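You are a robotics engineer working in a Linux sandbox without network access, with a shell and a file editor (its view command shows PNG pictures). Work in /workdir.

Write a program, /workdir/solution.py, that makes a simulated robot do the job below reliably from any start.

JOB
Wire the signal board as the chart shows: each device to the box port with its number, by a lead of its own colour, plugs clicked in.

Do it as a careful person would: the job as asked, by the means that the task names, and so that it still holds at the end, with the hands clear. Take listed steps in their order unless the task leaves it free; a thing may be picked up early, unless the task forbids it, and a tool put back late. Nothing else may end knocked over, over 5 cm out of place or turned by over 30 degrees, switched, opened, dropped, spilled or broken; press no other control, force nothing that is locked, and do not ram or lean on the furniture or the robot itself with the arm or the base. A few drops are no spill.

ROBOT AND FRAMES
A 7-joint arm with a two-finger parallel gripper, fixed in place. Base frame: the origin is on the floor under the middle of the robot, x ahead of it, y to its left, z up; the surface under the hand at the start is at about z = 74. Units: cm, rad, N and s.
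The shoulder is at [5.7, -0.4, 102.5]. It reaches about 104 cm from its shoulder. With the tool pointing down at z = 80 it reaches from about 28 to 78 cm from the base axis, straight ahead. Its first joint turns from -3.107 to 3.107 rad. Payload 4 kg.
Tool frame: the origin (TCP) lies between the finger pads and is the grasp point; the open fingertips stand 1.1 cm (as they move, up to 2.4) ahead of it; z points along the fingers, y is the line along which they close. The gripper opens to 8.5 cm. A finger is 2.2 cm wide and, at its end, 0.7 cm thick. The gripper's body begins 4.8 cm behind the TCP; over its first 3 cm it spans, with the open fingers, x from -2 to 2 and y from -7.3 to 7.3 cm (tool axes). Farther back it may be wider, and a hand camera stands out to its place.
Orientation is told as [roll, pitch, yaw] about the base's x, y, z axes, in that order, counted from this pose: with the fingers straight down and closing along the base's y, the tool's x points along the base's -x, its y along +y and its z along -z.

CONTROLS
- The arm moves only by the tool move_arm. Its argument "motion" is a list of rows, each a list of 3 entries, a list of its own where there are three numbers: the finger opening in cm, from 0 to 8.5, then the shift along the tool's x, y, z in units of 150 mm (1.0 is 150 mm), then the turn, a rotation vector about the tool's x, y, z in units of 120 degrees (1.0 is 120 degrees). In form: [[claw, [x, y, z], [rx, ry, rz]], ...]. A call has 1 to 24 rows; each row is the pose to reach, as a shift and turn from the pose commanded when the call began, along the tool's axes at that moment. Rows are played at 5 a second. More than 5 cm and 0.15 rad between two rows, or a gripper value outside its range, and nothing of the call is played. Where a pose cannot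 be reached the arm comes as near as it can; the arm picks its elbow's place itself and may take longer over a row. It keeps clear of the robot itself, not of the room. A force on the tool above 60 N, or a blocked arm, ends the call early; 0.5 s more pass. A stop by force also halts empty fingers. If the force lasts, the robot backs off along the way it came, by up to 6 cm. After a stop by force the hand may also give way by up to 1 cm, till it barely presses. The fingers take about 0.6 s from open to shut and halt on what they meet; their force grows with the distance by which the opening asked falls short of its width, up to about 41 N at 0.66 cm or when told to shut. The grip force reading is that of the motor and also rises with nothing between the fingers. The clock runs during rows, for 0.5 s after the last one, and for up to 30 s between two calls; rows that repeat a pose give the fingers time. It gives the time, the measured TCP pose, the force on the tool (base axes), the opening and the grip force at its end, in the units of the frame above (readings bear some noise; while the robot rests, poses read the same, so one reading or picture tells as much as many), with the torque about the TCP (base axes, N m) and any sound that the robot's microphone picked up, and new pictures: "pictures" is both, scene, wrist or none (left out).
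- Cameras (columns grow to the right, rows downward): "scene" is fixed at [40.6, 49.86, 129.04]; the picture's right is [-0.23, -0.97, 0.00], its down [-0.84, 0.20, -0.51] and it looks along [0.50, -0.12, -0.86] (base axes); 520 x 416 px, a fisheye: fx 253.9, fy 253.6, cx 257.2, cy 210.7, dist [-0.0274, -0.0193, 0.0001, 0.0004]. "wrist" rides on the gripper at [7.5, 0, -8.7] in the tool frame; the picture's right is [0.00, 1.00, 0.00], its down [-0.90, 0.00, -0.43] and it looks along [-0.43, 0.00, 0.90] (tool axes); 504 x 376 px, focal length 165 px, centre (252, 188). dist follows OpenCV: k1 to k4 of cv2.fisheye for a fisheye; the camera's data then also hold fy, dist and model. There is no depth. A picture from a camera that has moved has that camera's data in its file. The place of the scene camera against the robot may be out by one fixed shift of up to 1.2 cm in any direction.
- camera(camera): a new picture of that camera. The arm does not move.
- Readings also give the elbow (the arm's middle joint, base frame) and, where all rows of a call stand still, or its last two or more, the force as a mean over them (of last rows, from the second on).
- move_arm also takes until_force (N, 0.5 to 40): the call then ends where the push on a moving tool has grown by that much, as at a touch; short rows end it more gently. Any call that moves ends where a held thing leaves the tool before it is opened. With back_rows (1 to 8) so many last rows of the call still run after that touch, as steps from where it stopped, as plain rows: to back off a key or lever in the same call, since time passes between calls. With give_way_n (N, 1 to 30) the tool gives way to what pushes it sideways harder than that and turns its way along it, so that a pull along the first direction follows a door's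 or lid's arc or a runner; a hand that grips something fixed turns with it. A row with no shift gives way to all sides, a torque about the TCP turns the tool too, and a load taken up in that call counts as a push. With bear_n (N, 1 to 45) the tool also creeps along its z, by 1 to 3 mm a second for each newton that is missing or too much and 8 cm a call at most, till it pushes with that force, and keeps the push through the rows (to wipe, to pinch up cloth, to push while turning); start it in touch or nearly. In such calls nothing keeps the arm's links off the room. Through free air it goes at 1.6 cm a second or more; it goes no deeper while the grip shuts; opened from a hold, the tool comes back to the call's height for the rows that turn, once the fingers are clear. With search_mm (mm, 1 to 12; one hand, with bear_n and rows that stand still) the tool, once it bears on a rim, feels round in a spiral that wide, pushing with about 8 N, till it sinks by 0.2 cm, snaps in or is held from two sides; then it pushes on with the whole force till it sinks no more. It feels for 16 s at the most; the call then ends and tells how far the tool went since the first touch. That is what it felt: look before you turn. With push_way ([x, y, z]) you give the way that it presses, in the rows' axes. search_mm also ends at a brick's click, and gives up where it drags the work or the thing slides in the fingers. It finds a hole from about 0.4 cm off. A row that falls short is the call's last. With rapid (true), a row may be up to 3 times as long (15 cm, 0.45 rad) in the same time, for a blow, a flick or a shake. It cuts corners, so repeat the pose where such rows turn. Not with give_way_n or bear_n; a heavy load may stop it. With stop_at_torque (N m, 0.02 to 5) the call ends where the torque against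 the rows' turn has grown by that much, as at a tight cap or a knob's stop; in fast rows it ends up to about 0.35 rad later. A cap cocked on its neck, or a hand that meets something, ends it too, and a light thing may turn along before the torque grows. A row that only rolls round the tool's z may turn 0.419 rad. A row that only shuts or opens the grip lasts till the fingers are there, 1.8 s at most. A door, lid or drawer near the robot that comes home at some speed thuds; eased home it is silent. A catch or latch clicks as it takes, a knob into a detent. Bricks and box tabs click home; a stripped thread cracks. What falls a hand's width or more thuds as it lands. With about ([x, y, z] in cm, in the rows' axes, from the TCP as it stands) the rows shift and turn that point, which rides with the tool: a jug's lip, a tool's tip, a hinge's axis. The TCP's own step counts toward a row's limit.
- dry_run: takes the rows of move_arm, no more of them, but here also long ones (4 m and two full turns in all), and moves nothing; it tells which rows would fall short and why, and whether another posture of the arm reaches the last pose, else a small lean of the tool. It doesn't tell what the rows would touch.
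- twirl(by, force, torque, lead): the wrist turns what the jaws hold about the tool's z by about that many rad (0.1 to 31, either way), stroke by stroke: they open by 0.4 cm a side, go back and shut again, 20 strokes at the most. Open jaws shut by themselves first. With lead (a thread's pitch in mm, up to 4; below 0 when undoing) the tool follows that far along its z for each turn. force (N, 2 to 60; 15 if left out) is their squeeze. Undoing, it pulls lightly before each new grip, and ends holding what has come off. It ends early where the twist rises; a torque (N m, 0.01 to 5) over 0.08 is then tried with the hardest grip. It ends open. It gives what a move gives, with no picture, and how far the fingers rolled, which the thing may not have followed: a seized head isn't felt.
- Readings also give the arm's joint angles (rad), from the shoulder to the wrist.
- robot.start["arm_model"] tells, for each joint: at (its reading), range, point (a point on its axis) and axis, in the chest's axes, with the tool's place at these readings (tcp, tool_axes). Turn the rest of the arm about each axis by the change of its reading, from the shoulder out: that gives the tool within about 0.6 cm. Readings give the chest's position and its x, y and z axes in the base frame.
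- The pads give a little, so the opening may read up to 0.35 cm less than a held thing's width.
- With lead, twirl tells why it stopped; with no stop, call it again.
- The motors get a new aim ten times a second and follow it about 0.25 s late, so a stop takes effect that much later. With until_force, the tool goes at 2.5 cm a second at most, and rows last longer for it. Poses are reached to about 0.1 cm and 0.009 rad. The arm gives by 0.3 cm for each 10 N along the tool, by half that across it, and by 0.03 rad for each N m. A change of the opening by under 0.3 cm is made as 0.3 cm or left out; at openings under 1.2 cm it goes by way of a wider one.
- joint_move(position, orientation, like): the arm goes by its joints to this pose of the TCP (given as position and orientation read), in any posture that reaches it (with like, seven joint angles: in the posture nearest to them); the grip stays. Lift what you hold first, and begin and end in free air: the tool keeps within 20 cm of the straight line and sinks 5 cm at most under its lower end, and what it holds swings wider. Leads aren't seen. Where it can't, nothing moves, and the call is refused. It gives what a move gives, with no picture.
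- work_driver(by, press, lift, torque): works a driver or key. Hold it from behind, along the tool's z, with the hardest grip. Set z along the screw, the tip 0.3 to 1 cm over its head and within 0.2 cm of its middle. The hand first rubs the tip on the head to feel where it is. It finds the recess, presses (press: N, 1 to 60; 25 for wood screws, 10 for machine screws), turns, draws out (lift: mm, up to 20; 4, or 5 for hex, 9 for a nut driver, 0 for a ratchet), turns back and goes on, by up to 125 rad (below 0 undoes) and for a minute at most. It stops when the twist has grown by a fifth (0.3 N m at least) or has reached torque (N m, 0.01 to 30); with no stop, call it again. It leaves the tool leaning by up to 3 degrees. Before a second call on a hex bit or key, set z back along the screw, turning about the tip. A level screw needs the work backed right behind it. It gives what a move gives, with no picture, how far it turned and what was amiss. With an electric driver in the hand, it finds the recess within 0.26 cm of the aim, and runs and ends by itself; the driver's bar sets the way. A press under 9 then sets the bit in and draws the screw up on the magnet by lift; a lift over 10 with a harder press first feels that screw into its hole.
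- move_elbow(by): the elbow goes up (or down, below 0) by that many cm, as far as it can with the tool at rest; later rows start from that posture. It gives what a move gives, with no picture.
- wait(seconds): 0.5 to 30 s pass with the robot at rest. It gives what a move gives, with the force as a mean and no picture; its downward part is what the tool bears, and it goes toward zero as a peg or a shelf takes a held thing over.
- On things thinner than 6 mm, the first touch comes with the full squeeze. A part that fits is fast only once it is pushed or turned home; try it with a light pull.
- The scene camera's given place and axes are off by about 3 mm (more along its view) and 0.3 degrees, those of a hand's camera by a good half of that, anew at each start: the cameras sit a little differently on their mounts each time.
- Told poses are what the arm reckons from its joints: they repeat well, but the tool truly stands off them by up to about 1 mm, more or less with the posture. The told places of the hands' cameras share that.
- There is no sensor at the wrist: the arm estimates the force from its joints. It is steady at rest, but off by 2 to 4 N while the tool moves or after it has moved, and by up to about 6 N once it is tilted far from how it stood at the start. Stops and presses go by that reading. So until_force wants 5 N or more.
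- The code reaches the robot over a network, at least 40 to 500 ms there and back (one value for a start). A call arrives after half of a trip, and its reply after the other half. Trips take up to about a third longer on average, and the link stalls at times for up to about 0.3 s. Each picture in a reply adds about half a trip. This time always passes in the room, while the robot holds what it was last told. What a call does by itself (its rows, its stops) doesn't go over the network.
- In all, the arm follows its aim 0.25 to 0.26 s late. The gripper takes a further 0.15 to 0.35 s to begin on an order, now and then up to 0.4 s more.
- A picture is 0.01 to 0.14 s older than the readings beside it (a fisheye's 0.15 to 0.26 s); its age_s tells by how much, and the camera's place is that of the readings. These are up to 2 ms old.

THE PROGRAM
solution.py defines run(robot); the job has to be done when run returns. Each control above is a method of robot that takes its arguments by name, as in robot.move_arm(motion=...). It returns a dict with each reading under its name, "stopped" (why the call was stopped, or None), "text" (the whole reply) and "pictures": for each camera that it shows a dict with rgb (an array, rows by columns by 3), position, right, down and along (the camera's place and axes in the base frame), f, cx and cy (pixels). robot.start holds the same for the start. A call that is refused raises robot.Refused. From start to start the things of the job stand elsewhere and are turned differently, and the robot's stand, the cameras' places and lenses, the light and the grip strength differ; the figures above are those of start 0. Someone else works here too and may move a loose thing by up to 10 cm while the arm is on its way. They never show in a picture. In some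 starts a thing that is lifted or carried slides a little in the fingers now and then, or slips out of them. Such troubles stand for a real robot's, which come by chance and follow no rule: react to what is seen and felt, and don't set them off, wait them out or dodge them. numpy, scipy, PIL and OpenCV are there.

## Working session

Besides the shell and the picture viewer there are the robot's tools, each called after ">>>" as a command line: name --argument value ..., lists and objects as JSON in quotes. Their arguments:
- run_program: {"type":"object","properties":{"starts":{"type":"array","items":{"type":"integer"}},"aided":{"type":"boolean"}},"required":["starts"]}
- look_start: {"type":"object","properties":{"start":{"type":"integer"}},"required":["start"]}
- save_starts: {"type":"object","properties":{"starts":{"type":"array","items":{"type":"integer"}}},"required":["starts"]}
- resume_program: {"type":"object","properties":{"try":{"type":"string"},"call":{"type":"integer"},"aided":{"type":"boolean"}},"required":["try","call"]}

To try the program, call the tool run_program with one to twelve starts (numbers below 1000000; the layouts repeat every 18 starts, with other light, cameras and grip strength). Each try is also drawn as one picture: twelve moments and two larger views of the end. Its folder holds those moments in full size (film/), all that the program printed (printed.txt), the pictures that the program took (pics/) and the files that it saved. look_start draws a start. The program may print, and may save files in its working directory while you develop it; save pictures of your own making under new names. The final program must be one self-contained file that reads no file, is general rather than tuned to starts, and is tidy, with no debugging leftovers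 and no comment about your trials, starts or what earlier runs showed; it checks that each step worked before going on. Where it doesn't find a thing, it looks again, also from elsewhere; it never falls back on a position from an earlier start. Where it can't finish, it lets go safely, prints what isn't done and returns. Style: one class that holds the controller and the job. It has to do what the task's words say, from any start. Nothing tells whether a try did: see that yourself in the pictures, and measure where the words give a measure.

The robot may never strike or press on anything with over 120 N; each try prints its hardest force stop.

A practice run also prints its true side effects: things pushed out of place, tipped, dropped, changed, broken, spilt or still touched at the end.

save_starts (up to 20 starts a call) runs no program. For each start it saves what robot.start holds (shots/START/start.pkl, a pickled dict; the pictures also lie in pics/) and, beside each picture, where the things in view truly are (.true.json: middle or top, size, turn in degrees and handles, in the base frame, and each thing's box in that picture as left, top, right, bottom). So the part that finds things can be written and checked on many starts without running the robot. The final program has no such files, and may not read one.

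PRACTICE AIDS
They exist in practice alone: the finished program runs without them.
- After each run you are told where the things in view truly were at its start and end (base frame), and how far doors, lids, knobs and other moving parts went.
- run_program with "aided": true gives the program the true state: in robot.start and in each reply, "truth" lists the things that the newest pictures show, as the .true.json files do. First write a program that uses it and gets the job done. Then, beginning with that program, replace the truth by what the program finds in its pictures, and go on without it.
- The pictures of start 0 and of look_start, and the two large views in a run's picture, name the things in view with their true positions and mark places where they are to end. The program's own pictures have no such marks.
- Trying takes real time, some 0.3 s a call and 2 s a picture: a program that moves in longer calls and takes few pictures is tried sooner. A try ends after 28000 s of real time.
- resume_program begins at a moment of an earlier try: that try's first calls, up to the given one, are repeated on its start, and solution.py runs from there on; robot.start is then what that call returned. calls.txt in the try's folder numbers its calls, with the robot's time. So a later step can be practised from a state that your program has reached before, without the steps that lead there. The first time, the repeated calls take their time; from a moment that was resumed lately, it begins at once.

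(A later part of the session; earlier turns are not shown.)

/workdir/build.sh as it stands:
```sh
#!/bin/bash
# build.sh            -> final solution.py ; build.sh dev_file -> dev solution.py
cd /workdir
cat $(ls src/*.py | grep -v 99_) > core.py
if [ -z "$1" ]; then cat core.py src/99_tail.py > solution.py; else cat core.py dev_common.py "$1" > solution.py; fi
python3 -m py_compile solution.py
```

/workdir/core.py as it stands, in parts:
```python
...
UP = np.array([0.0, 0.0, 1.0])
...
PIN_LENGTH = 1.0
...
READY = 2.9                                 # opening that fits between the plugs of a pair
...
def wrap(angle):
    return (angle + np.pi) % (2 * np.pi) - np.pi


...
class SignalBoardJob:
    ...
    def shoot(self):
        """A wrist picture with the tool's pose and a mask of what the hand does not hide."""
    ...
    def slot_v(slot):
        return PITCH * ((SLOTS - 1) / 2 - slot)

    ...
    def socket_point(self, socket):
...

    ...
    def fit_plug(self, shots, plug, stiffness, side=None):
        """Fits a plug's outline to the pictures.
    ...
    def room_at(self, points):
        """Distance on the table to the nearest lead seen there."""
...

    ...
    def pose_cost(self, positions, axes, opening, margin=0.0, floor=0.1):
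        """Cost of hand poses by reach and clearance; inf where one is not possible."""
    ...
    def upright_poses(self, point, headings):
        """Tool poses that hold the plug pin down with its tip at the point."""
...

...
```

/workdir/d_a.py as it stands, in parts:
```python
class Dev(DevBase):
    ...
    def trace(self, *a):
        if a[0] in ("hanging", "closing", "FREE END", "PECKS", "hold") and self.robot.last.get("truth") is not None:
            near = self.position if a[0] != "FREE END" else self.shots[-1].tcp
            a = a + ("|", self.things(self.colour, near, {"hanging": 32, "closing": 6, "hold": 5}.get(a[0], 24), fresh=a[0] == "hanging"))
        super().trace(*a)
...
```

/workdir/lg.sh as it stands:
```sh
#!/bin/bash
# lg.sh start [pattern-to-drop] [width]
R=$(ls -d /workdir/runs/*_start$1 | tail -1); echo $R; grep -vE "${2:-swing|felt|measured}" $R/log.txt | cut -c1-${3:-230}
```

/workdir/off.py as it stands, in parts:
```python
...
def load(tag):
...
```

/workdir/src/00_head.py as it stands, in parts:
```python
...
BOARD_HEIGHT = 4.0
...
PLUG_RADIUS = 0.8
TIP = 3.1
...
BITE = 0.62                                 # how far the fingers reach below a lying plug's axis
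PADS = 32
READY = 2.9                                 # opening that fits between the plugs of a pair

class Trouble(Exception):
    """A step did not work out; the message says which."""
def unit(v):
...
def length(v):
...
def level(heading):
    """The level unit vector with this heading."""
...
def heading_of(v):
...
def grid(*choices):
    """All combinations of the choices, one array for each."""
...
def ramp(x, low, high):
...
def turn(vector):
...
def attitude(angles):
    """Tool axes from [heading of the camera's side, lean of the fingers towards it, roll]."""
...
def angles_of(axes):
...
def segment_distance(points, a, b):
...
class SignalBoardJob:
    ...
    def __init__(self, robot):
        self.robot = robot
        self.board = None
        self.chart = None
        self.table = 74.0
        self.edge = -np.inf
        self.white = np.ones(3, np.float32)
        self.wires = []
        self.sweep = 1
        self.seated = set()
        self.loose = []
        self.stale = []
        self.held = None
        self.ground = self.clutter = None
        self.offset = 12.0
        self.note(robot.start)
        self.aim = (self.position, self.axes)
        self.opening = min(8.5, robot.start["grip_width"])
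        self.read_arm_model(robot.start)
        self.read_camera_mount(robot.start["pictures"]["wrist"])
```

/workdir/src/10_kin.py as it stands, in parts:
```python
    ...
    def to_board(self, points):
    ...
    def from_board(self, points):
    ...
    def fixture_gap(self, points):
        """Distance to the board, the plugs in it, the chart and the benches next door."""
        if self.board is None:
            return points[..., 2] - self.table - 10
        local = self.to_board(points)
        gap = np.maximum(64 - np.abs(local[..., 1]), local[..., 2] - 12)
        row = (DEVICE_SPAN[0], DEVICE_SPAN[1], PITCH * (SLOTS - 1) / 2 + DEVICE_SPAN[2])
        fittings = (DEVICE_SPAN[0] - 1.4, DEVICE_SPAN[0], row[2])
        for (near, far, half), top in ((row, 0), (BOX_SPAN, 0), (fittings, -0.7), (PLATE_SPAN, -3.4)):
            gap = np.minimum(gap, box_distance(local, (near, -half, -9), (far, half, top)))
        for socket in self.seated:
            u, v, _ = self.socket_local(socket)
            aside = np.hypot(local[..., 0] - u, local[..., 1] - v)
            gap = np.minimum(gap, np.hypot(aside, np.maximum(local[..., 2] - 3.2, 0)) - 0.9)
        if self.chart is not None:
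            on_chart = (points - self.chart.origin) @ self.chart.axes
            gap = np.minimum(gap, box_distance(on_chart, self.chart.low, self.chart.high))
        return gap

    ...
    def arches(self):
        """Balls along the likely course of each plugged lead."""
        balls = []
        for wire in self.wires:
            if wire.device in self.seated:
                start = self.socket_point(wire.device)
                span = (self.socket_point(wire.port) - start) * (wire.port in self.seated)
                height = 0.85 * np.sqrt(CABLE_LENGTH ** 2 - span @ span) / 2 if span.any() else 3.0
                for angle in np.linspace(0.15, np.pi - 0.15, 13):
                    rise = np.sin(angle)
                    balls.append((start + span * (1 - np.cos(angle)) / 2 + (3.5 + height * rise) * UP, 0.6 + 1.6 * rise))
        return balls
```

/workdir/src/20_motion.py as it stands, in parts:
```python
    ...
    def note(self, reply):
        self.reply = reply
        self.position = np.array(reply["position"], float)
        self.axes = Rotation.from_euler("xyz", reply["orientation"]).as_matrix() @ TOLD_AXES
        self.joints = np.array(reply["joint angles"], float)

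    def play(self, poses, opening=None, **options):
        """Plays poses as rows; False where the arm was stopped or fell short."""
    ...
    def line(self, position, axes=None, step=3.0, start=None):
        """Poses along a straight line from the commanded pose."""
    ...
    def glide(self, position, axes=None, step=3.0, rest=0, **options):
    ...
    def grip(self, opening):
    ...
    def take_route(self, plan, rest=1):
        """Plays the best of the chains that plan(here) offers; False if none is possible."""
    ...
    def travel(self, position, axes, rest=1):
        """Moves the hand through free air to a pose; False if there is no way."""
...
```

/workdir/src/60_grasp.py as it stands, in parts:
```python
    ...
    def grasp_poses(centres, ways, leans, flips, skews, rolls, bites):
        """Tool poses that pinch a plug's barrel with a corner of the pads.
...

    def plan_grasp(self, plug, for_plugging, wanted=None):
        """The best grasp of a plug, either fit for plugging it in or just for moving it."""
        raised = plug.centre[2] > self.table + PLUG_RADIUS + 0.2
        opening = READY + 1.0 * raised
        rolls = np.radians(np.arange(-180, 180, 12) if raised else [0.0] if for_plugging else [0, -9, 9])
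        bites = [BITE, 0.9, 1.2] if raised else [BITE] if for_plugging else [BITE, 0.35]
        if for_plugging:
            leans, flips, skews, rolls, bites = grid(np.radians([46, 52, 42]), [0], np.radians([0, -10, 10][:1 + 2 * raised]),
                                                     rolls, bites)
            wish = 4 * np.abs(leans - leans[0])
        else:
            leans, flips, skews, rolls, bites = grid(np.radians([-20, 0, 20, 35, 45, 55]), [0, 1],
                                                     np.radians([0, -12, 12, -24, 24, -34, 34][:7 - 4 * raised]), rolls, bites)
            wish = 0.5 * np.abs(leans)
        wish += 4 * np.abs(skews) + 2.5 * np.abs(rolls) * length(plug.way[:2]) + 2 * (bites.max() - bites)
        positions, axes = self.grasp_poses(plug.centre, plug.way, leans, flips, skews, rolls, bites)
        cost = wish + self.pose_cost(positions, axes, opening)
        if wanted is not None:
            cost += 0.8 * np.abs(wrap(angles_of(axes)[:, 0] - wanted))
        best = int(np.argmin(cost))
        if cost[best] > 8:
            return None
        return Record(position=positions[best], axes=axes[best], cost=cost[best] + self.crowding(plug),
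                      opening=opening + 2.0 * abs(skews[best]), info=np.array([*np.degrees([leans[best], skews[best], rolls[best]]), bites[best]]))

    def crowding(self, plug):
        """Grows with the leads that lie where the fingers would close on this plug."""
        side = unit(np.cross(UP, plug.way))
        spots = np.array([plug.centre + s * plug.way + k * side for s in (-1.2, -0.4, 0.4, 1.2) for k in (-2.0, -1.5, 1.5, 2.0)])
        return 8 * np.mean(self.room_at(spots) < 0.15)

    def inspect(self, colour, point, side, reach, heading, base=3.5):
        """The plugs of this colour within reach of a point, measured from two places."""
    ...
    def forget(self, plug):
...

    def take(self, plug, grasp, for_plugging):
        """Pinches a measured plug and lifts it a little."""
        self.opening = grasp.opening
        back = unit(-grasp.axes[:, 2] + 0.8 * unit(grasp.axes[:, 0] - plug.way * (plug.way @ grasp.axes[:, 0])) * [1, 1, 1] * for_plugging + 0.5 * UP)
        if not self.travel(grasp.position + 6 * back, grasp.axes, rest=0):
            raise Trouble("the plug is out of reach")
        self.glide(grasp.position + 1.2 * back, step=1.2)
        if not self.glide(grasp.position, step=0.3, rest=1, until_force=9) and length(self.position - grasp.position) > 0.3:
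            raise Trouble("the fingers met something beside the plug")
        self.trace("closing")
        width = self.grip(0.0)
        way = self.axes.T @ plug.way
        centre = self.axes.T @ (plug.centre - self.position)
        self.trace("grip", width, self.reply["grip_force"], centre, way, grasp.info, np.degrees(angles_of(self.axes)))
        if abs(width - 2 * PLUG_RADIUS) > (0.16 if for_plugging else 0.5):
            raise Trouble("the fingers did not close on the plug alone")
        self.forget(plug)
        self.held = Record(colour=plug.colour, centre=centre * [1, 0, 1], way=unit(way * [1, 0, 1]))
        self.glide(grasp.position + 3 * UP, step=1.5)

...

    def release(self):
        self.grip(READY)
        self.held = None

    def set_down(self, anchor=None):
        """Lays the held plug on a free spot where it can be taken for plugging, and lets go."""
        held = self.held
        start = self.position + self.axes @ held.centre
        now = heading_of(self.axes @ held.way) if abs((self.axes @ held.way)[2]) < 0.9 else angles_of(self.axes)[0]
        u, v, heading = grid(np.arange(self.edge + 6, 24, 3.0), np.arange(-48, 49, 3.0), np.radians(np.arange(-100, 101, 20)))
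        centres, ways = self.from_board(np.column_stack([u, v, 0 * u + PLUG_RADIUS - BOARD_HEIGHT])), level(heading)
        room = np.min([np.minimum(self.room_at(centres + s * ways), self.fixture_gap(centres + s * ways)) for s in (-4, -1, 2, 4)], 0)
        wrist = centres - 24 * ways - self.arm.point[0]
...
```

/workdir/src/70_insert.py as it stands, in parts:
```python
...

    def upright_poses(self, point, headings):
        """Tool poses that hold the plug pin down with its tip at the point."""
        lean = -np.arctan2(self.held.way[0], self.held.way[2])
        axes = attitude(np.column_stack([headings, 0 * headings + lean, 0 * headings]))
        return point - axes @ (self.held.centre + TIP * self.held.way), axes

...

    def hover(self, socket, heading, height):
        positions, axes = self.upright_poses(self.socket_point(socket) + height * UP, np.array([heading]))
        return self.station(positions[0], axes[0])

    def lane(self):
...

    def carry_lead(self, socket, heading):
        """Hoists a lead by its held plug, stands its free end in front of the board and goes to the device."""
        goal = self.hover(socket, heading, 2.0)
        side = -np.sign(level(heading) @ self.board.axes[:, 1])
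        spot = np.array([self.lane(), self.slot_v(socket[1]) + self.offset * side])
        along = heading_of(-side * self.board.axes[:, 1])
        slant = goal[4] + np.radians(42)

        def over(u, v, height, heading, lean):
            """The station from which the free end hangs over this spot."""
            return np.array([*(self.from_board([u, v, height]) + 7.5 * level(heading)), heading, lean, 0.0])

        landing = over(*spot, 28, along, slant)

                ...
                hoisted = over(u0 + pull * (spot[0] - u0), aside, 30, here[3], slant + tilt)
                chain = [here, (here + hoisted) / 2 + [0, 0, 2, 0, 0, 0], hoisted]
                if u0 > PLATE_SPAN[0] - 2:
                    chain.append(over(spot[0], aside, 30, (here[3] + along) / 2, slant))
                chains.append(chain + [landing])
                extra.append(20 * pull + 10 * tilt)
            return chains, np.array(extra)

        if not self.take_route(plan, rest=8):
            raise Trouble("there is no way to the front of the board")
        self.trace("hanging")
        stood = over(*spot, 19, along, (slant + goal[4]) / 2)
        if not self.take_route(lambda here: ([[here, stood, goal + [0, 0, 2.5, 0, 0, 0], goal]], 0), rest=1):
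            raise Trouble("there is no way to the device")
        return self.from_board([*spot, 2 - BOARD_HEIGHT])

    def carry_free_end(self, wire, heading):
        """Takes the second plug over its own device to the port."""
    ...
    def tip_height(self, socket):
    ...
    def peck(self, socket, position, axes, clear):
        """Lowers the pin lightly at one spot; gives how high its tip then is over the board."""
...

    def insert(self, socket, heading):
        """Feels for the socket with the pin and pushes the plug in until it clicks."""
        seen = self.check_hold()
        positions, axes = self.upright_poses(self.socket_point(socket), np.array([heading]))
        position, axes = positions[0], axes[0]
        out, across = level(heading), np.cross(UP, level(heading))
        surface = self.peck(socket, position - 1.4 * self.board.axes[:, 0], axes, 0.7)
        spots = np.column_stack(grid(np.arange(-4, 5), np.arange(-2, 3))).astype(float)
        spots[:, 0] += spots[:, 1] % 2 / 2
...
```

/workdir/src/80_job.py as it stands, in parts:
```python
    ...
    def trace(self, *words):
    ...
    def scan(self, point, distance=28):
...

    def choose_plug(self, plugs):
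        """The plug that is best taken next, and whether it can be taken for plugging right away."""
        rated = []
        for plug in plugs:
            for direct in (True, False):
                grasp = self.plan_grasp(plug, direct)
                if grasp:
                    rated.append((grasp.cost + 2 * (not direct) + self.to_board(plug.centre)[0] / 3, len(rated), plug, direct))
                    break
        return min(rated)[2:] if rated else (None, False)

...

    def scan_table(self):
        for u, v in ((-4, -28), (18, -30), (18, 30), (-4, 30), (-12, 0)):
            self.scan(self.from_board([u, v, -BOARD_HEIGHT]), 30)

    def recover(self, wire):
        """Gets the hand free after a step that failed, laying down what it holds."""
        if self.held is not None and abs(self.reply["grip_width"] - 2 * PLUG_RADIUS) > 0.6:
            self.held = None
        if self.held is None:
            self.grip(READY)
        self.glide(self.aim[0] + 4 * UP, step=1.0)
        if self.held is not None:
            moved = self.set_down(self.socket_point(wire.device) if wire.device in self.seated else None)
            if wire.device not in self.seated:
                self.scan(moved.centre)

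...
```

View /workdir/v/f.png

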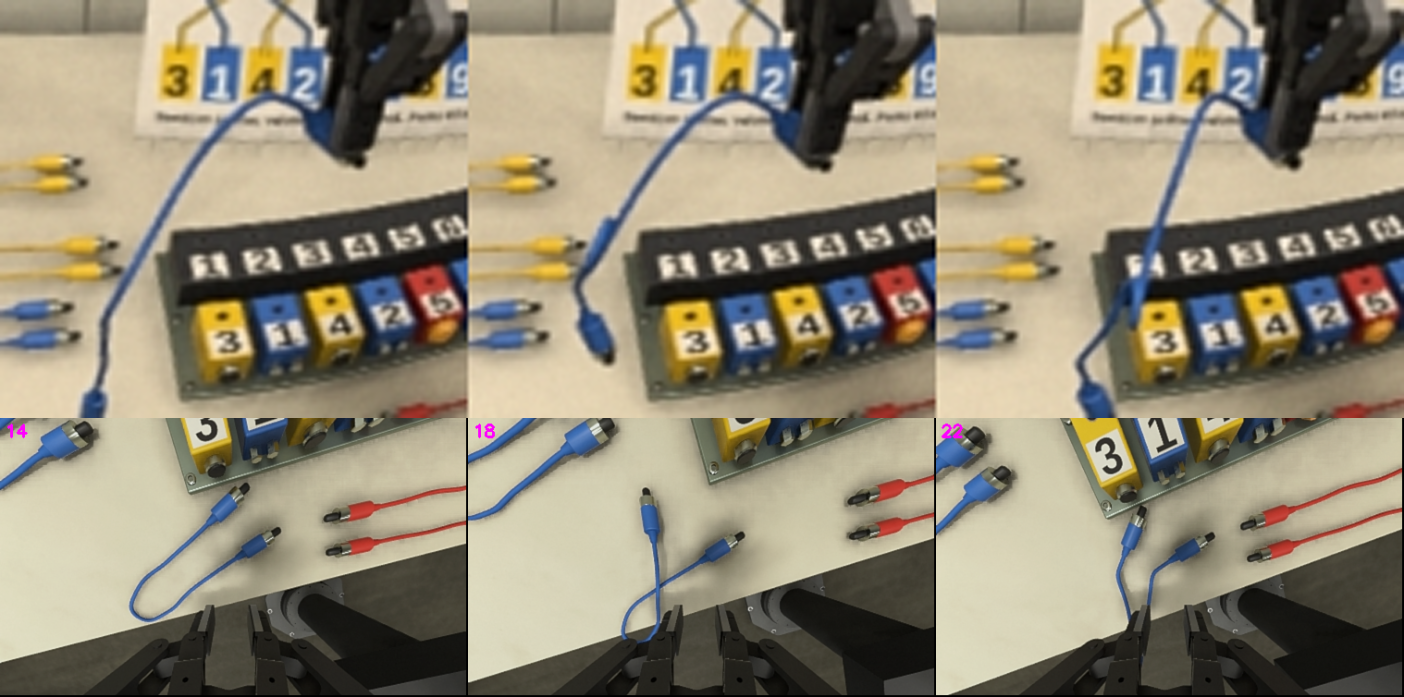

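```bash
cd /workdir; cat > t_ins.py <<'E'
from off import *
import itertools
j,shots,D=load('019_start0')
perm={0:2,1:0,2:3,3:1,4:4,5:7,6:5,7:8,8:6}
j.wires=sorted([Record(device=("device",d),port=("port",p),colour="blue") for d,p in perm.items()],key=lambda w:w.port[1])
j.trace=lambda *a:None
ch=j.chart; rel=ch.origin-j.board.origin
for lean in (46,52):
  a=np.radians(90-lean)
  j.held=Record(centre=np.array([-0.68,0,1.95]),way=np.array([np.sin(a),0,np.cos(a)]))
  for x,y in itertools.product((46.25,56.25,66.25),(2,17)):
    j.board.origin=np.array([x,y,78.0]); ch.origin=j.board.origin+rel; j.seated=set(); out=[]
    for w in j.wires:
        for s in (w.device,w.port):
            hs=np.radians(np.arange(-180,180,5))
            P,A=j.upright_poses(j.socket_point(s)-PIN_LENGTH*UP,hs)
            c=j.pose_cost(P,A,READY-0.4)+0.5*j.pose_cost(P+5*UP,A,READY-0.4)
            u=np.radians(-110 if s[0]=="device" else -90)
            t=c+1.5*np.abs(wrap(hs-u)); b=np.argmin(t)
            out.append("%s%d:%4d/%.1f"%(s[0][0],s[1],np.degrees(hs[b]),c[b])); j.seated.add(s)
    print(lean,x,y," ".join(out[::2])); print("            "," ".join(out[1::2]))
E
./build.sh d_a.py; python3 t_ins.py
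```

```text
46 46.25 2 d1:-100/0.5 d3:-110/0.6 d0: 150/0.6 d2: -90/1.0 d4:-110/0.5 d6:-110/0.5 d8:-110/0.5 d5: -20/2.5 d7: -90/1.0
             p0: -90/0.5 p1: -90/0.5 p2: -90/0.5 p3: -90/0.5 p4: -90/0.5 p5: -90/0.5 p6: -90/0.5 p7: -90/0.5 p8: -90/0.5
46 46.25 17 d1: -90/0.5 d3:-100/0.6 d0: 170/0.5 d2: -90/1.0 d4:-100/0.5 d6:-105/0.5 d8:-110/0.5 d5: 145/1.5 d7: -90/1.0
             p0: -90/0.5 p1: -90/0.5 p2: -90/0.5 p3: -90/0.5 p4: -90/0.5 p5: -90/0.5 p6: -90/0.5 p7: -90/0.5 p8: -90/0.5
46 56.25 2 d1:-110/0.5 d3:-110/0.5 d0: 150/0.5 d2: -90/1.0 d4:-110/0.5 d6:-110/0.5 d8:-110/0.5 d5:-155/2.6 d7: -90/1.0
             p0: -90/0.5 p1: -90/0.5 p2: -90/0.5 p3: -90/0.5 p4: -90/0.5 p5: -90/0.5 p6: -90/0.5 p7: -90/0.5 p8: -95/0.5
46 56.25 17 d1:-100/0.5 d3:-110/0.6 d0: 170/0.6 d2: -90/1.0 d4:-110/0.5 d6:-110/0.5 d8:-110/0.5 d5:-155/2.6 d7: -90/1.0
             p0: -90/0.5 p1: -90/0.5 p2: -90/0.5 p3: -90/0.5 p4: -90/0.5 p5: -90/0.5 p6: -90/0.5 p7: -90/0.5 p8: -90/0.5
46 66.25 2 d1:-110/0.5 d3:-110/0.5 d0: 155/0.6 d2: -90/1.0 d4:-110/0.5 d6:-110/0.5 d8:-110/0.5 d5:-175/2.0 d7: -90/1.0
             p0: -90/0.5 p1: -90/0.5 p2: -90/0.5 p3: -95/0.5 p4: -95/0.5 p5:-100/0.5 p6:-105/0.5 p7:-105/1.1 p8:-115/0.5
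46 66.25 17 d1:-110/0.5 d3:-110/0.5 d0: 170/0.6 d2: -90/1.0 d4:-110/0.5 d6:-110/0.5 d8:-110/0.5 d5:-165/2.0 d7: -90/1.0
             p0: -90/0.5 p1: -90/0.5 p2: -90/0.5 p3: -90/0.5 p4: -90/0.5 p5: -90/0.5 p6: -90/0.6 p7: -95/0.5 p8:-100/0.5
52 46.25 2 d1:-100/0.4 d3:-110/0.5 d0: -95/2.1 d2: -90/1.2 d4:-110/0.4 d6:-110/0.4 d8:-110/0.4 d5: -95/2.1 d7: -90/1.2
             p0: -90/0.4 p1: -90/0.4 p2: -90/0.4 p3: -90/0.4 p4: -90/0.4 p5: -90/0.4 p6: -90/0.4 p7: -90/0.4 p8: -90/0.4
52 46.25 17 d1: -95/0.5 d3:-100/0.5 d0: 170/0.4 d2: -90/1.2 d4:-100/0.4 d6:-105/0.4 d8:-110/0.4 d5: -95/2.1 d7: -90/1.2
             p0: -90/0.4 p1: -90/0.4 p2: -90/0.4 p3: -90/0.4 p4: -90/0.4 p5: -90/0.4 p6: -90/0.4 p7: -90/0.4 p8: -90/0.4
52 56.25 2 d1:-110/0.4 d3:-110/0.4 d0: -95/2.1 d2: -90/1.2 d4:-110/0.4 d6:-110/0.4 d8:-110/0.4 d5: -95/2.1 d7: -90/1.2
             p0: -90/0.4 p1: -90/0.4 p2: -90/0.4 p3: -90/0.4 p4: -90/0.4 p5: -90/0.4 p6: -90/0.4 p7: -90/0.4 p8: -90/0.5
52 56.25 17 d1:-105/0.5 d3:-110/0.5 d0: -95/2.1 d2: -90/1.2 d4:-110/0.4 d6:-110/0.4 d8:-110/0.4 d5: -95/2.1 d7: -90/1.2
             p0: -90/0.4 p1: -90/0.4 p2: -90/0.4 p3: -90/0.4 p4: -90/0.4 p5: -90/0.4 p6: -90/0.4 p7: -90/0.4 p8: -90/0.4
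52 66.25 2 d1:-110/0.4 d3:-110/0.4 d0: -95/2.1 d2: -90/1.2 d4:-110/0.4 d6:-110/0.4 d8:-110/0.4 d5: -95/2.1 d7: -90/1.2
             p0: -90/0.4 p1: -90/0.4 p2: -90/0.4 p3: -95/0.4 p4: -95/0.4 p5:-100/0.4 p6:-105/0.4 p7:-105/1.0 p8:-115/0.4
52 66.25 17 d1:-110/0.4 d3:-110/0.4 d0: -95/2.1 d2: -90/1.2 d4:-110/0.4 d6:-110/0.4 d8:-110/0.4 d5: -95/2.1 d7: -90/1.2
             p0: -90/0.5 p1: -90/0.4 p2: -90/0.4 p3: -90/0.4 p4: -90/0.4 p5: -90/0.4 p6: -90/0.4 p7: -95/0.4 p8: -95/0.5
```

```bash
cd /workdir; python3 - <<'E'
def sub(path, a, b, count=1):
    s=open(path).read(); assert a in s, (path,a); open(path,'w').write(s.replace(a,b,count))
def between(path, start, end, new):
    s=open(path).read(); a=s.index(start); b=s.index(end,a) if end else len(s); open(path,'w').write(s[:a]+new+s[b:])
import inspect
open('ed.py','w').write('''def sub(path, a, b, count=1):
    path='/workdir/src/'+path
    s=open(path).read(); assert a in s, (path,a); open(path,'w').write(s.replace(a,b,count))
def between(path, start, end, new):
    path='/workdir/src/'+path
    s=open(path).read(); a=s.index(start); b=s.index(end,a) if end else len(s); open(path,'w').write(s[:a]+new+s[b:])
''')
from ed import *
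sub('10_kin.py','''            gap = np.minimum(gap, np.hypot(aside, np.maximum(local[..., 2] - 3.2, 0)) - 0.9)''',
'''            for top, radius in ((2.6, PLUG_RADIUS), (3.9, 0.5)):
                gap = np.minimum(gap, np.hypot(aside, np.maximum(local[..., 2] - top, 0)) - radius)''')
sub('20_motion.py','''        self.reply = reply
''','''        self.reply = reply
        self.clicked |= "snap" in str(reply.get("heard"))
''')
sub('00_head.py','''        self.offset = 12.0\n''','''        self.clicked = False\n''')
sub('00_head.py','''PADS = 32\n''','''GRIP_PLACE = -0.4                           # where along the plug the pads pinch it
PADS = 32\n''')
between('60_grasp.py','    def plan_grasp','    def crowding','''    def plan_grasp(self, plug, for_plugging):
        """The best grasp of a plug, either fit for plugging it in or just for moving it."""
        raised = plug.centre[2] > self.table + PLUG_RADIUS + 0.2
        opening = READY + 0.8 * raised
        if for_plugging:
            leans, flips, places = np.radians([50, 54, 46, 42]), [0], [GRIP_PLACE]
            skews, rolls, bites = ([0, -10, 10], range(-180, 180, 15), [BITE, 0.9, 1.2]) if raised else ([0], [0], [BITE])
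        else:
            leans, flips, places = np.radians([0, -25, 25, 45, 55]), [0, 1], [0, 1.3]
            skews, rolls, bites = (([0], range(-180, 180, 20), [0.4, 0.9]) if raised else
                                   ([0, -12, 12, -24, 24, -34, 34], [0, -9, 9], [BITE, 0.35]))
        leans, flips, places, skews, rolls, bites = grid(leans, flips, places, np.radians(skews), np.radians(rolls), bites)
        wish = ((4 if for_plugging else 0.5) * np.abs(leans - leans[0]) + places - places[0] + 4 * np.abs(skews)
                + 2.5 * np.abs(rolls) * length(plug.way[:2]) + 2 * (bites.max() - bites))
        positions, axes = self.grasp_poses(plug.centre + np.outer(places, plug.way), plug.way, leans, flips, skews, rolls, bites)
        cost = wish + self.pose_cost(positions, axes, opening)
        best = int(np.argmin(cost))
        if cost[best] > 8:
            return None
        return Record(position=positions[best], axes=axes[best], cost=cost[best] + self.crowding(plug), for_plugging=for_plugging,
                      opening=opening + 2.0 * abs(skews[best]), info=np.array([*np.degrees([leans[best], skews[best], rolls[best]]), bites[best], places[best]]))

    def any_grasp(self, plug):
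        return self.plan_grasp(plug, True) or self.plan_grasp(plug, False)

    def bend_of(self, plug):
        """1 where the lead's other plug lies to the right of this one, -1 to the left, 0 if unknown."""
        right = np.cross(plug.way, UP)
        mates = [other.centre - plug.centre for other in self.loose if other.colour == plug.colour
                 and 1.5 < length(other.centre - plug.centre) < 7 and other.way @ plug.way > 0.6]
        return np.sign(min(mates, key=lambda m: abs(m @ plug.way) + abs(length(m) - 3.4)) @ right) if mates else 0

''')
between('60_grasp.py','    def take(self','    def release','''    def take(self, plug, grasp):
        """Pinches a measured plug and lifts it a little."""
        self.opening = grasp.opening
        fingers = grasp.axes[:, 2]
        back = unit(0.8 * unit(plug.way * (plug.way @ fingers) - fingers) - fingers + 0.5 * UP)
        if not self.travel(grasp.position + 6 * back, grasp.axes, rest=0):
            raise Trouble("the plug is out of reach")
        self.glide(grasp.position + 1.2 * back, step=1.2)
        if not self.glide(grasp.position, step=0.3, rest=1, until_force=9) and length(self.position - grasp.position) > 0.3:
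            raise Trouble("the fingers met something beside the plug")
        self.trace("closing")
        width = self.grip(0.0)
        way = self.axes.T @ plug.way
        centre = self.axes.T @ (plug.centre - self.position)
        self.trace("grip", width, self.reply["grip_force"], centre, way, grasp.info, np.degrees(angles_of(self.axes)))
        if abs(width - 2 * PLUG_RADIUS) > (0.16 if grasp.for_plugging else 0.5):
            raise Trouble("the fingers did not close on the plug alone")
        self.forget(plug)
        self.held = Record(colour=plug.colour, centre=centre * [1, 0, 1], way=unit(way * [1, 0, 1]))
        self.glide(grasp.position + 3 * UP, step=1.5)

    def check_hold(self):
        """Looks at the plug in the fingers and notes how it sits now."""
        if abs(self.reply["grip_width"] - 2 * PLUG_RADIUS) > 0.5:
            raise Trouble("the plug slipped out of the fingers")
        shot = self.shoot()
        shot.free = np.ones_like(shot.free)
        expected = Record(colour=self.held.colour, centre=shot.tcp + shot.tool @ self.held.centre, way=shot.tool @ self.held.way)
        seen = self.fit_plug([shot], expected, np.array([0.5, 1, 6, 2, 2]), side=shot.tool[:, 1])
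        self.trace("hold", seen.change, seen.score)
        self.held.centre = (seen.centre - shot.tcp) @ shot.tool * [1, 0, 1]
        self.held.way = unit(seen.way @ shot.tool * [1, 0, 1])

''')
between('60_grasp.py','    def set_down',None,'''    def set_down(self, centres, ways, cost):
        """Lets go of the held plug in the best of these poses that the hand can give it."""
        held = self.held
        order = np.argsort(cost)[:150]
        centres, ways, cost = centres[order], ways[order], cost[order]
        zero = np.zeros(len(order))
        cost += self.pose_cost(*self.grasp_poses(centres, ways, zero + np.radians(50), zero, zero, zero, zero + BITE), READY)
        flipped = held.way[0] < 0
        lean = np.pi / 2 - np.arctan2(abs(held.way[0]), held.way[2]) + np.arcsin(ways[:, 2])
        lean = np.minimum(lean, np.radians(56)) * (-1 if flipped else 1)
        axes = attitude(np.column_stack([heading_of(ways) + np.pi * flipped, lean, zero]))
        positions = centres - axes @ held.centre + 0.15 * UP
        cost += self.pose_cost(positions, axes, READY, floor=-1.5)
        for best in np.argsort(cost)[:3]:
            if np.isfinite(cost[best]) and self.travel(positions[best] + 3.5 * UP, axes[best], rest=0):
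                self.glide(positions[best] + 1.5 * UP, step=1.0)
                self.glide(positions[best], step=0.3, until_force=7)
                self.release()
                self.glide(positions[best] + 2 * UP - 3 * axes[best][:, 2])
                self.trace("set down", self.to_board(centres[best]), np.degrees(heading_of(ways[best])), cost[best])
                return Record(colour=held.colour, centre=centres[best], way=ways[best], score=0.7)
        raise Trouble("there is no place to lay the plug")

    def lay_within_reach(self):
        """Lays a loose lead's plug on a free spot where it can be taken for plugging."""
        start, way = self.position + self.axes @ self.held.centre, self.axes @ self.held.way
        now = heading_of(way) if abs(way[2]) < 0.9 else angles_of(self.axes)[0]
        u, v, heading = grid(np.arange(self.edge + 6, 24, 3.0), np.arange(-48, 49, 3.0), np.radians(np.arange(-100, 101, 20)))
        centres, ways = self.from_board(np.column_stack([u, v, 0 * u + PLUG_RADIUS - BOARD_HEIGHT])), level(heading)
        room = np.min([np.minimum(self.room_at(centres + s * ways), self.fixture_gap(centres + s * ways)) for s in (-4, -1, 2, 4)], 0)
        wrist = centres - 24 * ways - self.arm.point[0]
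        cost = (length(centres - start) / 10 + 0.7 * np.abs(wrap(heading - now)) + 6 * ramp(room, 4.0, 1.5)
                + 8 * ramp(length(wrist[:, :2]), 62, 72) + 3 * ramp(length(centres[:, :2]), 62, 76)
                + 3 * ramp(self.to_board(centres - 11 * ways)[:, 0], self.edge + 3, self.edge - 5))
        return self.set_down(centres, ways, np.where(room > 1.5, cost, np.inf))

    def stand_free_end(self, device):
        """Stands the second plug on its tip in front of its device, pointing away from it."""
        u, aside, skew = grid(self.lane() + np.array([0.0, 1.5]), np.arange(-10, 11, 2.0), [-0.3, 0, 0.3])
        tips = self.from_board(np.column_stack([u, self.slot_v(device[1]) + aside, 0 * u + 0.4 - BOARD_HEIGHT]))
        ways = unit(level(heading_of(tips - self.socket_point(device)) + skew) - 0.55 * UP)
        cost = length(tips - self.position) / 10 + np.abs(skew) + 6 * ramp(self.room_at(tips - 1.5 * ways), 4.0, 1.0)
        return self.set_down(tips - TIP * ways, ways, cost)

''')
between('70_insert.py','    def upright_poses','    def hover','''    def upright_poses(self, point, headings, held=None):
        """Tool poses that hold the plug pin down with its tip at the point."""
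        held = held or self.held
        lean = -np.arctan2(held.way[0], held.way[2])
        axes = attitude(np.column_stack([headings, 0 * headings + lean, 0 * headings]))
        return point - axes @ (held.centre + TIP * held.way), axes

    def plan_insertion(self, socket, side=0):
        """The heading from which the hand best reaches a socket, if need be from the given side."""
        way = np.array([np.sin(0.7), 0, np.cos(0.7)])
        held = self.held or Record(centre=np.array([-0.7, 0, 1.9]) - GRIP_PLACE * way, way=way)
        headings = np.radians(np.arange(-175, 180, 5))
        positions, axes = self.upright_poses(self.socket_point(socket) - PIN_LENGTH * UP, headings, held)
        usual = -self.sweep * np.radians(110 if socket[0] == "device" else 90)
        cost = self.pose_cost(positions, axes, READY - 0.5) + 0.5 * self.pose_cost(positions + 5 * UP, axes, READY - 0.5)
        cost += np.abs(wrap(headings - usual)) + 3 * (side * headings < 0) + 3 * ramp(np.abs(headings), 1.4, 0.7)
        best = int(np.argmin(cost))
        self.trace("insertion", socket, np.degrees(headings[best]), cost[best])
        if not np.isfinite(cost[best]):
            raise Trouble("the socket cannot be reached")
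        return headings[best]

''')
sub('70_insert.py','''    def carry_lead(self, socket, heading):''','''    def carry_lead(self, socket, heading, bend):''')
sub('70_insert.py','''        side = -np.sign(level(heading) @ self.board.axes[:, 1])
        spot = np.array([self.lane(), self.slot_v(socket[1]) + self.offset * side])
''','''        side = -np.sign(heading)
        offsets = np.arange(0.0, 14.0)
        spots = np.column_stack([0 * offsets + self.lane(), self.slot_v(socket[1]) + side * offsets, 0 * offsets - BOARD_HEIGHT])
        wanted = 11 if bend == side else 3
        spot = spots[np.argmin(np.abs(offsets - wanted) + 20 * ramp(self.room_at(self.from_board(spots)), 5.0, 0.0)), :2]
''')
sub('70_insert.py','''            return np.array([*(self.from_board([u, v, height]) + 7.5 * level(heading)), heading, lean, 0.0])''',
'''            offset = 7.5 * level(heading) - 1.3 * bend * level(heading - np.pi / 2)
            return np.array([*(self.from_board([u, v, height]) + offset), heading, lean, 0.0])''')
sub('70_insert.py','''        if not self.take_route(plan, rest=8):
            raise Trouble("there is no way to the front of the board")
''','''        if not self.take_route(plan):
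            raise Trouble("there is no way to the front of the board")
        self.note(self.robot.wait(seconds=4))
''')
between('70_insert.py','    def insert(',None,'''    def find_hole(self, socket, heading):
        """Feels for the socket with the pin; gives the height at which the tip meets the board's top."""
        positions, axes = self.upright_poses(self.socket_point(socket), np.array([heading]))
        position, axes = positions[0], axes[0]
        out, across = level(heading), np.cross(UP, level(heading))
        surface = self.peck(socket, position - 1.4 * self.board.axes[:, 0], axes, 0.7)
        spots = np.column_stack(grid(np.arange(-4, 5), np.arange(-2, 3))).astype(float)
        spots[:, 0] += spots[:, 1] % 2 / 2
        spots *= [0.25, 0.21]
        tried = []
        for a, b in spots[np.argsort(np.hypot(spots[:, 0], 1.7 * spots[:, 1]), kind="stable")][:21]:
            shift = a * out + b * across
            height = self.peck(socket, position + shift, axes, surface + 0.3)
            tried.append(float(round(height - surface, 2)))
            if height < surface - 0.18:
                self.trace("PECKS", socket, round(surface, 2), tried, np.array([a, b]))
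                pivot = self.socket_point(socket) + (surface - 0.3) * UP
                tilt = turn(np.cross(UP, -0.5 * shift) / TIP)
                self.aim = (pivot + tilt @ (np.append((position + shift)[:2], self.position[2]) - pivot), tilt @ axes)
                return surface
        self.trace("pecks", surface, tried)
        raise Trouble("the pin did not find the socket")

    def push_home(self, socket, surface):
        """Pushes the plug in, rocking it in widening circles, as it jams unless it stands straight."""
        position, axes = self.aim
        straight = position + axes @ self.held.centre
        log = []
        for radius, force in ((0, 9), (0, 17), (0, 19), (0.22, 19), (0, 19), (0.32, 20), (0, 20), (0.42, 22), (0, 24), (0.3, 26)):
            drift = (self.position + self.axes @ self.held.centre - straight) * [1, 1, 0]
            if not log:
                drift *= 0
            sink = np.clip(0.07 * (force + self.idle - self.reply["ft_force"][2]), 0.05, 0.7)
            position = position - np.clip(0.6 * drift, -0.1, 0.1) - sink * UP
            circle = [(position + radius * level(a), axes) for a in np.linspace(0, 2.25 * np.pi, 10 * (radius > 0))]
            self.play(self.line(position, axes, 0.25) + circle + [(position, axes)])
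            log.append("%.2f/%.0f" % (self.tip_height(socket) - surface, self.reply["ft_force"][2] - self.idle))
            if self.clicked or self.tip_height(socket) < surface - PIN_LENGTH - 0.7:
                break
        self.trace("PUSH", self.clicked, " ".join(log), (self.position + self.axes @ self.held.centre - self.socket_point(socket))[:2], (straight - self.socket_point(socket))[:2])
        self.glide(self.position + 0.05 * UP, axes, step=0.5)
        return self.clicked

    def insert(self, socket, heading):
        """Plugs the held plug into a socket, lets go and backs away."""
        self.check_hold()
        self.idle = self.reply["ft_force"][2]
        self.clicked = False
        surface = self.find_hole(socket, heading)
        if not self.push_home(socket, surface):
            raise Trouble("the plug did not click in")
        self.seated.add(socket)
        self.grip(READY - 0.5)
        self.held = None
        position, axes = self.aim
        clear = (position - 3 * axes[:, 2] + 0.5 * level(heading), axes)
        self.play(self.line(*clear, step=1.5) + self.line(position - 9 * axes[:, 2] + 1.5 * level(heading), start=clear))
        self.opening = READY

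''')
between('80_job.py','    def choose_plug','    def scan_table','''    def choose_plug(self, colour, bend):
        """The loose plug that is best taken next, and a grasp for it."""
        rated = []
        for plug in self.loose:
            grasp = plug.colour == colour and self.any_grasp(plug)
            if grasp:
                cost = grasp.cost + 2 * (not grasp.for_plugging) + self.to_board(plug.centre)[0] / 3
                rated.append((cost - 3 * bend * self.bend_of(plug), len(rated), plug, grasp))
        return min(rated)[2:] if rated else (None, None)

    def plug_device(self, wire):
        """Takes a loose lead of the wire's colour and plugs it into the device."""
        side = np.sign(self.plan_insertion(wire.device))
        for _ in range(4):
            rough, grasp = self.choose_plug(wire.colour, -side)
            if rough is None:
                self.scan_table()
                continue
            self.trace("chosen", rough.colour, self.to_board(rough.centre), np.degrees(heading_of(rough.way)), grasp.for_plugging, self.bend_of(rough))
            heading = heading_of(rough.centre) + 0.5 * wrap(heading_of(rough.way) - heading_of(rough.centre)) * grasp.for_plugging
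            plugs = self.inspect(wire.colour, rough.centre, np.cross(UP, rough.way), 2.0, heading)
            if not plugs:
                self.forget(rough)
                self.scan(rough.centre)
                continue
            plug = min(plugs, key=lambda p: length(p.centre - rough.centre))
            grasp, bend = self.any_grasp(plug), self.bend_of(plug)
            if grasp is None:
                raise Trouble("the plug is out of reach")
            self.take(plug, grasp)
            if grasp.for_plugging:
                self.loose = [p for p in self.loose if p.colour != plug.colour or length(p.centre - plug.centre) > 5.5]
                self.stale.append(plug.centre - 4 * plug.way)
                self.clutter &= segment_distance(self.ground, plug.centre + 2 * plug.way, plug.centre - 17 * plug.way) > 6
                heading = self.plan_insertion(wire.device, side)
                wire.end = self.carry_lead(wire.device, heading, bend)
                self.insert(wire.device, heading)
                return
            moved = self.lay_within_reach()
            self.scan((moved.centre + plug.centre) / 2)
        raise Trouble("no %s lead could be taken" % wire.colour)

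    def plug_port(self, wire):
        """Takes the free end of the lead in the wire's device and plugs it into the port."""
        device = self.socket_point(wire.device)
        for _ in range(3):
            point = wire.end + 2.5 * self.board.axes[:, 0]
            plugs = self.inspect(wire.colour, point, self.board.axes[:, 1], 8.0, heading_of(self.board.axes[:, 0]), 5.0)
            plugs = [p for p in plugs if length(p.centre - device) < 27]
            if not plugs:
                raise Trouble("the lead's free end was not found")
            plug = min(plugs, key=lambda p: length(p.centre + TIP * p.way - wire.end))
            grasp = self.any_grasp(plug)
            self.trace("FREE END", self.to_board(wire.end)[:2], self.to_board(plug.centre) + [0, 0, 4], np.degrees([heading_of(plug.way), np.arcsin(plug.way[2])]), grasp and grasp.for_plugging)
            if grasp is None:
                raise Trouble("the plug is out of reach")
            self.take(plug, grasp)
            if grasp.for_plugging:
                heading = self.plan_insertion(wire.port)
                self.carry_free_end(wire, heading)
                self.insert(wire.port, heading)
                return
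            wire.end = self.stand_free_end(wire.device).centre
        raise Trouble("the lead's free end could not be taken")

''')
sub('80_job.py','''            moved = self.set_down(self.socket_point(wire.device) if wire.device in self.seated else None)
            if wire.device not in self.seated:
                self.scan(moved.centre)''','''            if wire.device in self.seated:
                wire.end = self.stand_free_end(wire.device).centre
            else:
                self.scan(self.lay_within_reach().centre)''')
E
sed -i 's/"closing", "FREE END", "PECKS", "hold"/"closing", "FREE END", "hold"/' d_a.py; ./build.sh d_a.py
```

```text
(no output)
```

>>> run_program --starts '[0,1]' --aided true

```text
start 0: the program ran to its end; ended at 326 s after 179 calls; force stops 1, the hardest at 60 N; side effects: none; picture: runs/024_start0/film.png
truly, at the start (base frame, cm): yellow lead middle [69.1, 34.3, 74.3]; yellow plug middle [68.3, 24.2, 74.8], turned 111.0 degrees; yellow plug middle [71.7, 24.6, 74.8], turned 153.0 degrees; blue lead middle [43.0, 41.1, 74.3]; blue plug middle [38.2, 32.3, 74.8], turned 28.0 degrees; blue plug middle [41.4, 31.2, 74.8], turned 133.0 degrees; yellow lead middle [71.3, 43.4, 74.5]; yellow plug middle [70.0, 33.3, 74.8], turned -7.0 degrees; yellow plug middle [73.7, 33.5, 74.8], turned 5.0 degrees; blue lead middle [49.6, 42.2, 74.3]; blue plug middle [48.5, 32.2, 74.8], turned 50.0 degrees; blue plug middle [51.8, 32.4, 74.8], turned 155.0 degrees; red lead middle [40.3, 2.4, 74.3]; red plug middle [37.0, 12.0, 74.8], turned -144.0 degrees; red plug middle [40.4, 12.5, 74.8], turned -17.0 degrees; blue lead middle [70.0, -22.1, 74.3]
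truly, at the end (base frame, cm): yellow lead middle [69.1, 34.3, 74.3]; yellow plug middle [68.3, 24.2, 74.8], turned 111.0 degrees; yellow plug middle [71.7, 24.6, 74.8], turned 153.0 degrees; blue lead middle [55.6, 14.9, 81.1]; blue plug middle [51.2, 11.1, 79.6], turned 90.0 degrees; blue plug middle [51.1, 19.6, 79.9], turned -100.0 degrees; yellow lead middle [71.3, 43.4, 74.5]; yellow plug middle [70.0, 33.3, 74.8], turned -7.0 degrees; yellow plug middle [73.7, 33.5, 74.8], turned 5.0 degrees; blue lead middle [61.7, 29.4, 87.0]; blue plug middle [60.3, 23.8, 79.6], turned -84.0 degrees; blue plug middle [60.9, 28.6, 76.5], turned -50.0 degrees; red lead middle [40.3, 2.4, 74.3]; red plug middle [37.0, 12.0, 74.8], turned -145.0 degrees; red plug middle [40.4, 12.5, 74.8], turned -17.0 degrees; blue lead middle [70.0, -22.1, 74.3]

start 1: the program ran to its end; ended at 844 s after 458 calls; force stops 0; side effects: none; picture: runs/024_start1/film.png
truly, at the start (base frame, cm): yellow lead middle [62.1, 52.5, 74.3]; yellow plug middle [60.5, 42.5, 74.8], turned 110.0 degrees; yellow plug middle [63.9, 42.6, 74.8], turned 160.0 degrees; blue lead middle [40.1, 52.4, 74.3]; blue plug middle [37.8, 42.6, 74.8], turned 43.0 degrees; blue plug middle [41.2, 42.4, 74.8], turned 148.0 degrees; yellow lead middle [73.6, 54.6, 74.3]; yellow plug middle [72.8, 44.6, 74.8], turned 115.0 degrees; yellow plug middle [76.1, 44.9, 74.8], turned 164.0 degrees; blue lead middle [53.0, 56.3, 74.3]; blue plug middle [52.6, 46.2, 74.8], turned 54.0 degrees; blue plug middle [56.0, 46.7, 74.8], turned 159.0 degrees; red lead middle [37.6, 11.8, 74.3]; red plug middle [36.4, 21.9, 74.8], turned -156.0 degrees; red plug middle [39.8, 21.7, 74.8], turned -29.0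 degrees; blue lead middle [62.6, -19.8, 74.3]
truly, at the end (base frame, cm): yellow lead middle [62.1, 52.5, 74.3]; yellow plug middle [60.5, 42.5, 74.8], turned 110.0 degrees; yellow plug middle [63.9, 42.6, 74.8], turned 160.0 degrees; blue lead middle [53.9, 35.5, 82.0]; blue plug middle [60.3, 33.8, 79.6], turned -97.0 degrees; blue plug middle [51.2, 29.6, 79.6], turned 148.0 degrees; yellow lead middle [73.6, 54.6, 74.3]; yellow plug middle [72.8, 44.6, 74.8], turned 115.0 degrees; yellow plug middle [76.1, 44.9, 74.8], turned 164.0 degrees; blue lead middle [53.0, 56.3, 74.3]; blue plug middle [52.6, 46.2, 74.8], turned 54.0 degrees; blue plug middle [56.0, 46.7, 74.8], turned 159.0 degrees; red lead middle [37.6, 11.9, 74.3]; red plug middle [36.2, 21.9, 74.8], turned 178.0 degrees; red plug middle [39.9, 21.8, 74.8], turned -4.0 degrees; blue lead middle [57.5, 23.7, 82.2]
```

```bash
cd /workdir; ./lg.sh 0 "swing|felt|measured|CHECK" 210 | head -64
```

```text
/workdir/runs/024_start0
[   53   50] survey [51.17  6.93 78.07] 17
[   53   50] insertion ('device', 1) -105.0 0.28 #9
[   53   50] chosen blue [-9.78 24.71 -3.2 ] -110.0 True 1.0 #9
[   67   61] closing | P(-13.1 25.4 0.7 t90) P(-9.8 24.3 0.7 t90) #11
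[   68   62] grip 1.55 40.5 [-0.33 -0.03  2.26] [ 0.69 -0.    0.72] [46.    0.    0.    0.62 -0.4 ] [-109.58   46.01    0.29] #11
[   70   63] insertion ('device', 1) -105.0 0.25 #11
[   78   78] hanging | L(-10 24 22) P(-11.9 25.6 5.6 t3) P(-10.7 16.4 29.3 t43) #11
[   82   86] hold [-0.02  0.06  0.39 -0.03 -0.12] 0.93 | P(-0.1 12.7 8.6 t3) #12
[   93  100] PECKS ('device', 1) -0.02 [-0.01, -0.26] [-0.25  0.  ] #12
[   96  104] PUSH True -0.52/7 -1.09/10 [0.08 0.2 ] [0.03 0.12] #12
[  106  116] FREE END [-11.9  23.6] [-2.82 25.7   0.8 ] [-88.16  -0.  ] True | L(-5 21 7) P(-18.5 22.3 0.4 t60) L(-1 35 0) P(-2.8 25.3 0.7 t90) P(0.6 25.5 0.7 t90) #14
[  114  122] closing | P(-2.8 25.3 0.7 t90) P(0.7 25.5 0.7 t90) #14
[  116  123] grip 1.55 40.6 [-0.27 -0.02  2.03] [ 0.67 -0.    0.74] [46.    0.    0.    0.62 -0.4 ] [-88.21  47.9   -0.11] #14
[  117  124] insertion ('port', 0) -90.0 0.23 #14
[  122  133] hold [-0.04  0.08 -0.    0.09  0.72] 0.58 | P(9.1 17.0 8.4 t3) #15
[  150  181] PECKS ('port', 0) -0.08 [-0.03, -0.06, -0.01, -0.02, -0.0, -0.02, -0.0, -0.24] [-0.5  0. ] #15
[  166  209] PUSH True -0.32/10 -0.41/16 -0.49/16 -0.50/18 -0.51/19 -0.52/18 -0.52/19 -1.23/15 [ 0.02 -0.12] [0.   0.24] #15
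[  178  222] insertion ('device', 3) -110.0 0.19 #17
[  178  223] chosen blue [-6.23 14.33 -3.2 ] 170.0 False 0 #17
[  191  231] closing | P(-6.7 14.7 1.1 t72) #19
[  192  233] grip 1.55 40.8 [-1.21  0.15  1.49] [0.91 0.03 0.42] [25.   0.   0.   0.9  1.3] [178.91   4.41   4.41] #19
[  209  259] set down [-11.9  15.   -3.2] -80.0 2.08 #19
[  213  264] chosen blue [-11.16  12.85  -3.2 ] 90.0 True 0 #20
[  225  272] closing | P(-11.2 13.5 1.0 t102) #22
[  227  274] grip 1.52 40.5 [-0.51  0.03  2.55] [ 0.75 -0.    0.66] [46.    0.    0.    0.62 -0.4 ] [91.99 52.08  0.17] #22
[  228  276] insertion ('device', 3) -110.0 0.16 #22
[  246  300] set down [ 0.1 27.  -3.2] 20.0 4.51 #22
[  252  305] elbow [ 0.03  0.57 -0.95  1.77  0.62  0.95 -0.64] -> [ 0.31  0.44 -0.49  1.78  0.3   0.84 -0.35] [ 0.05 -0.08  0.01] 2.3s
[  254  307] insertion ('device', 3) -110.0 0.19 #24
[  254  308] chosen blue [-2.16 26.65 -3.2 ] -90.0 True 0 #24
[  265  316] closing | P(-2.2 26.2 0.7 t90) #26
[  267  317] grip 1.55 41.2 [-0.33  0.08  2.23] [0.74 0.   0.67] [42.    0.    0.    0.62 -0.4 ] [-90.22  42.11   0.29] #26
[  268  318] insertion ('device', 3) -110.0 0.22 #26
[  278  332] hanging | L(-4 10 22) P(-11.9 4.1 29.4 t42) P(-0.1 12.7 5.8 t3) #26
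[  282  338] hold [ 0.    0.02  0.04 -0.07 -0.37] 0.78 | P(0.1 4.4 8.6 t1) #27
[  295  352] PECKS ('device', 3) 0.01 [-0.05, -0.01, -0.3] [0.25 0.  ] #27
[  299  355] PUSH True -0.51/8 -0.69/16 -1.12/11 [-0.   -0.09] [-0.04 -0.12] #27
[  310  364] TROUBLE the lead's free end was not found #29
[  316  370] TROUBLE the lead's free end was not found #31
[  323  375] TROUBLE the lead's free end was not found #33
```

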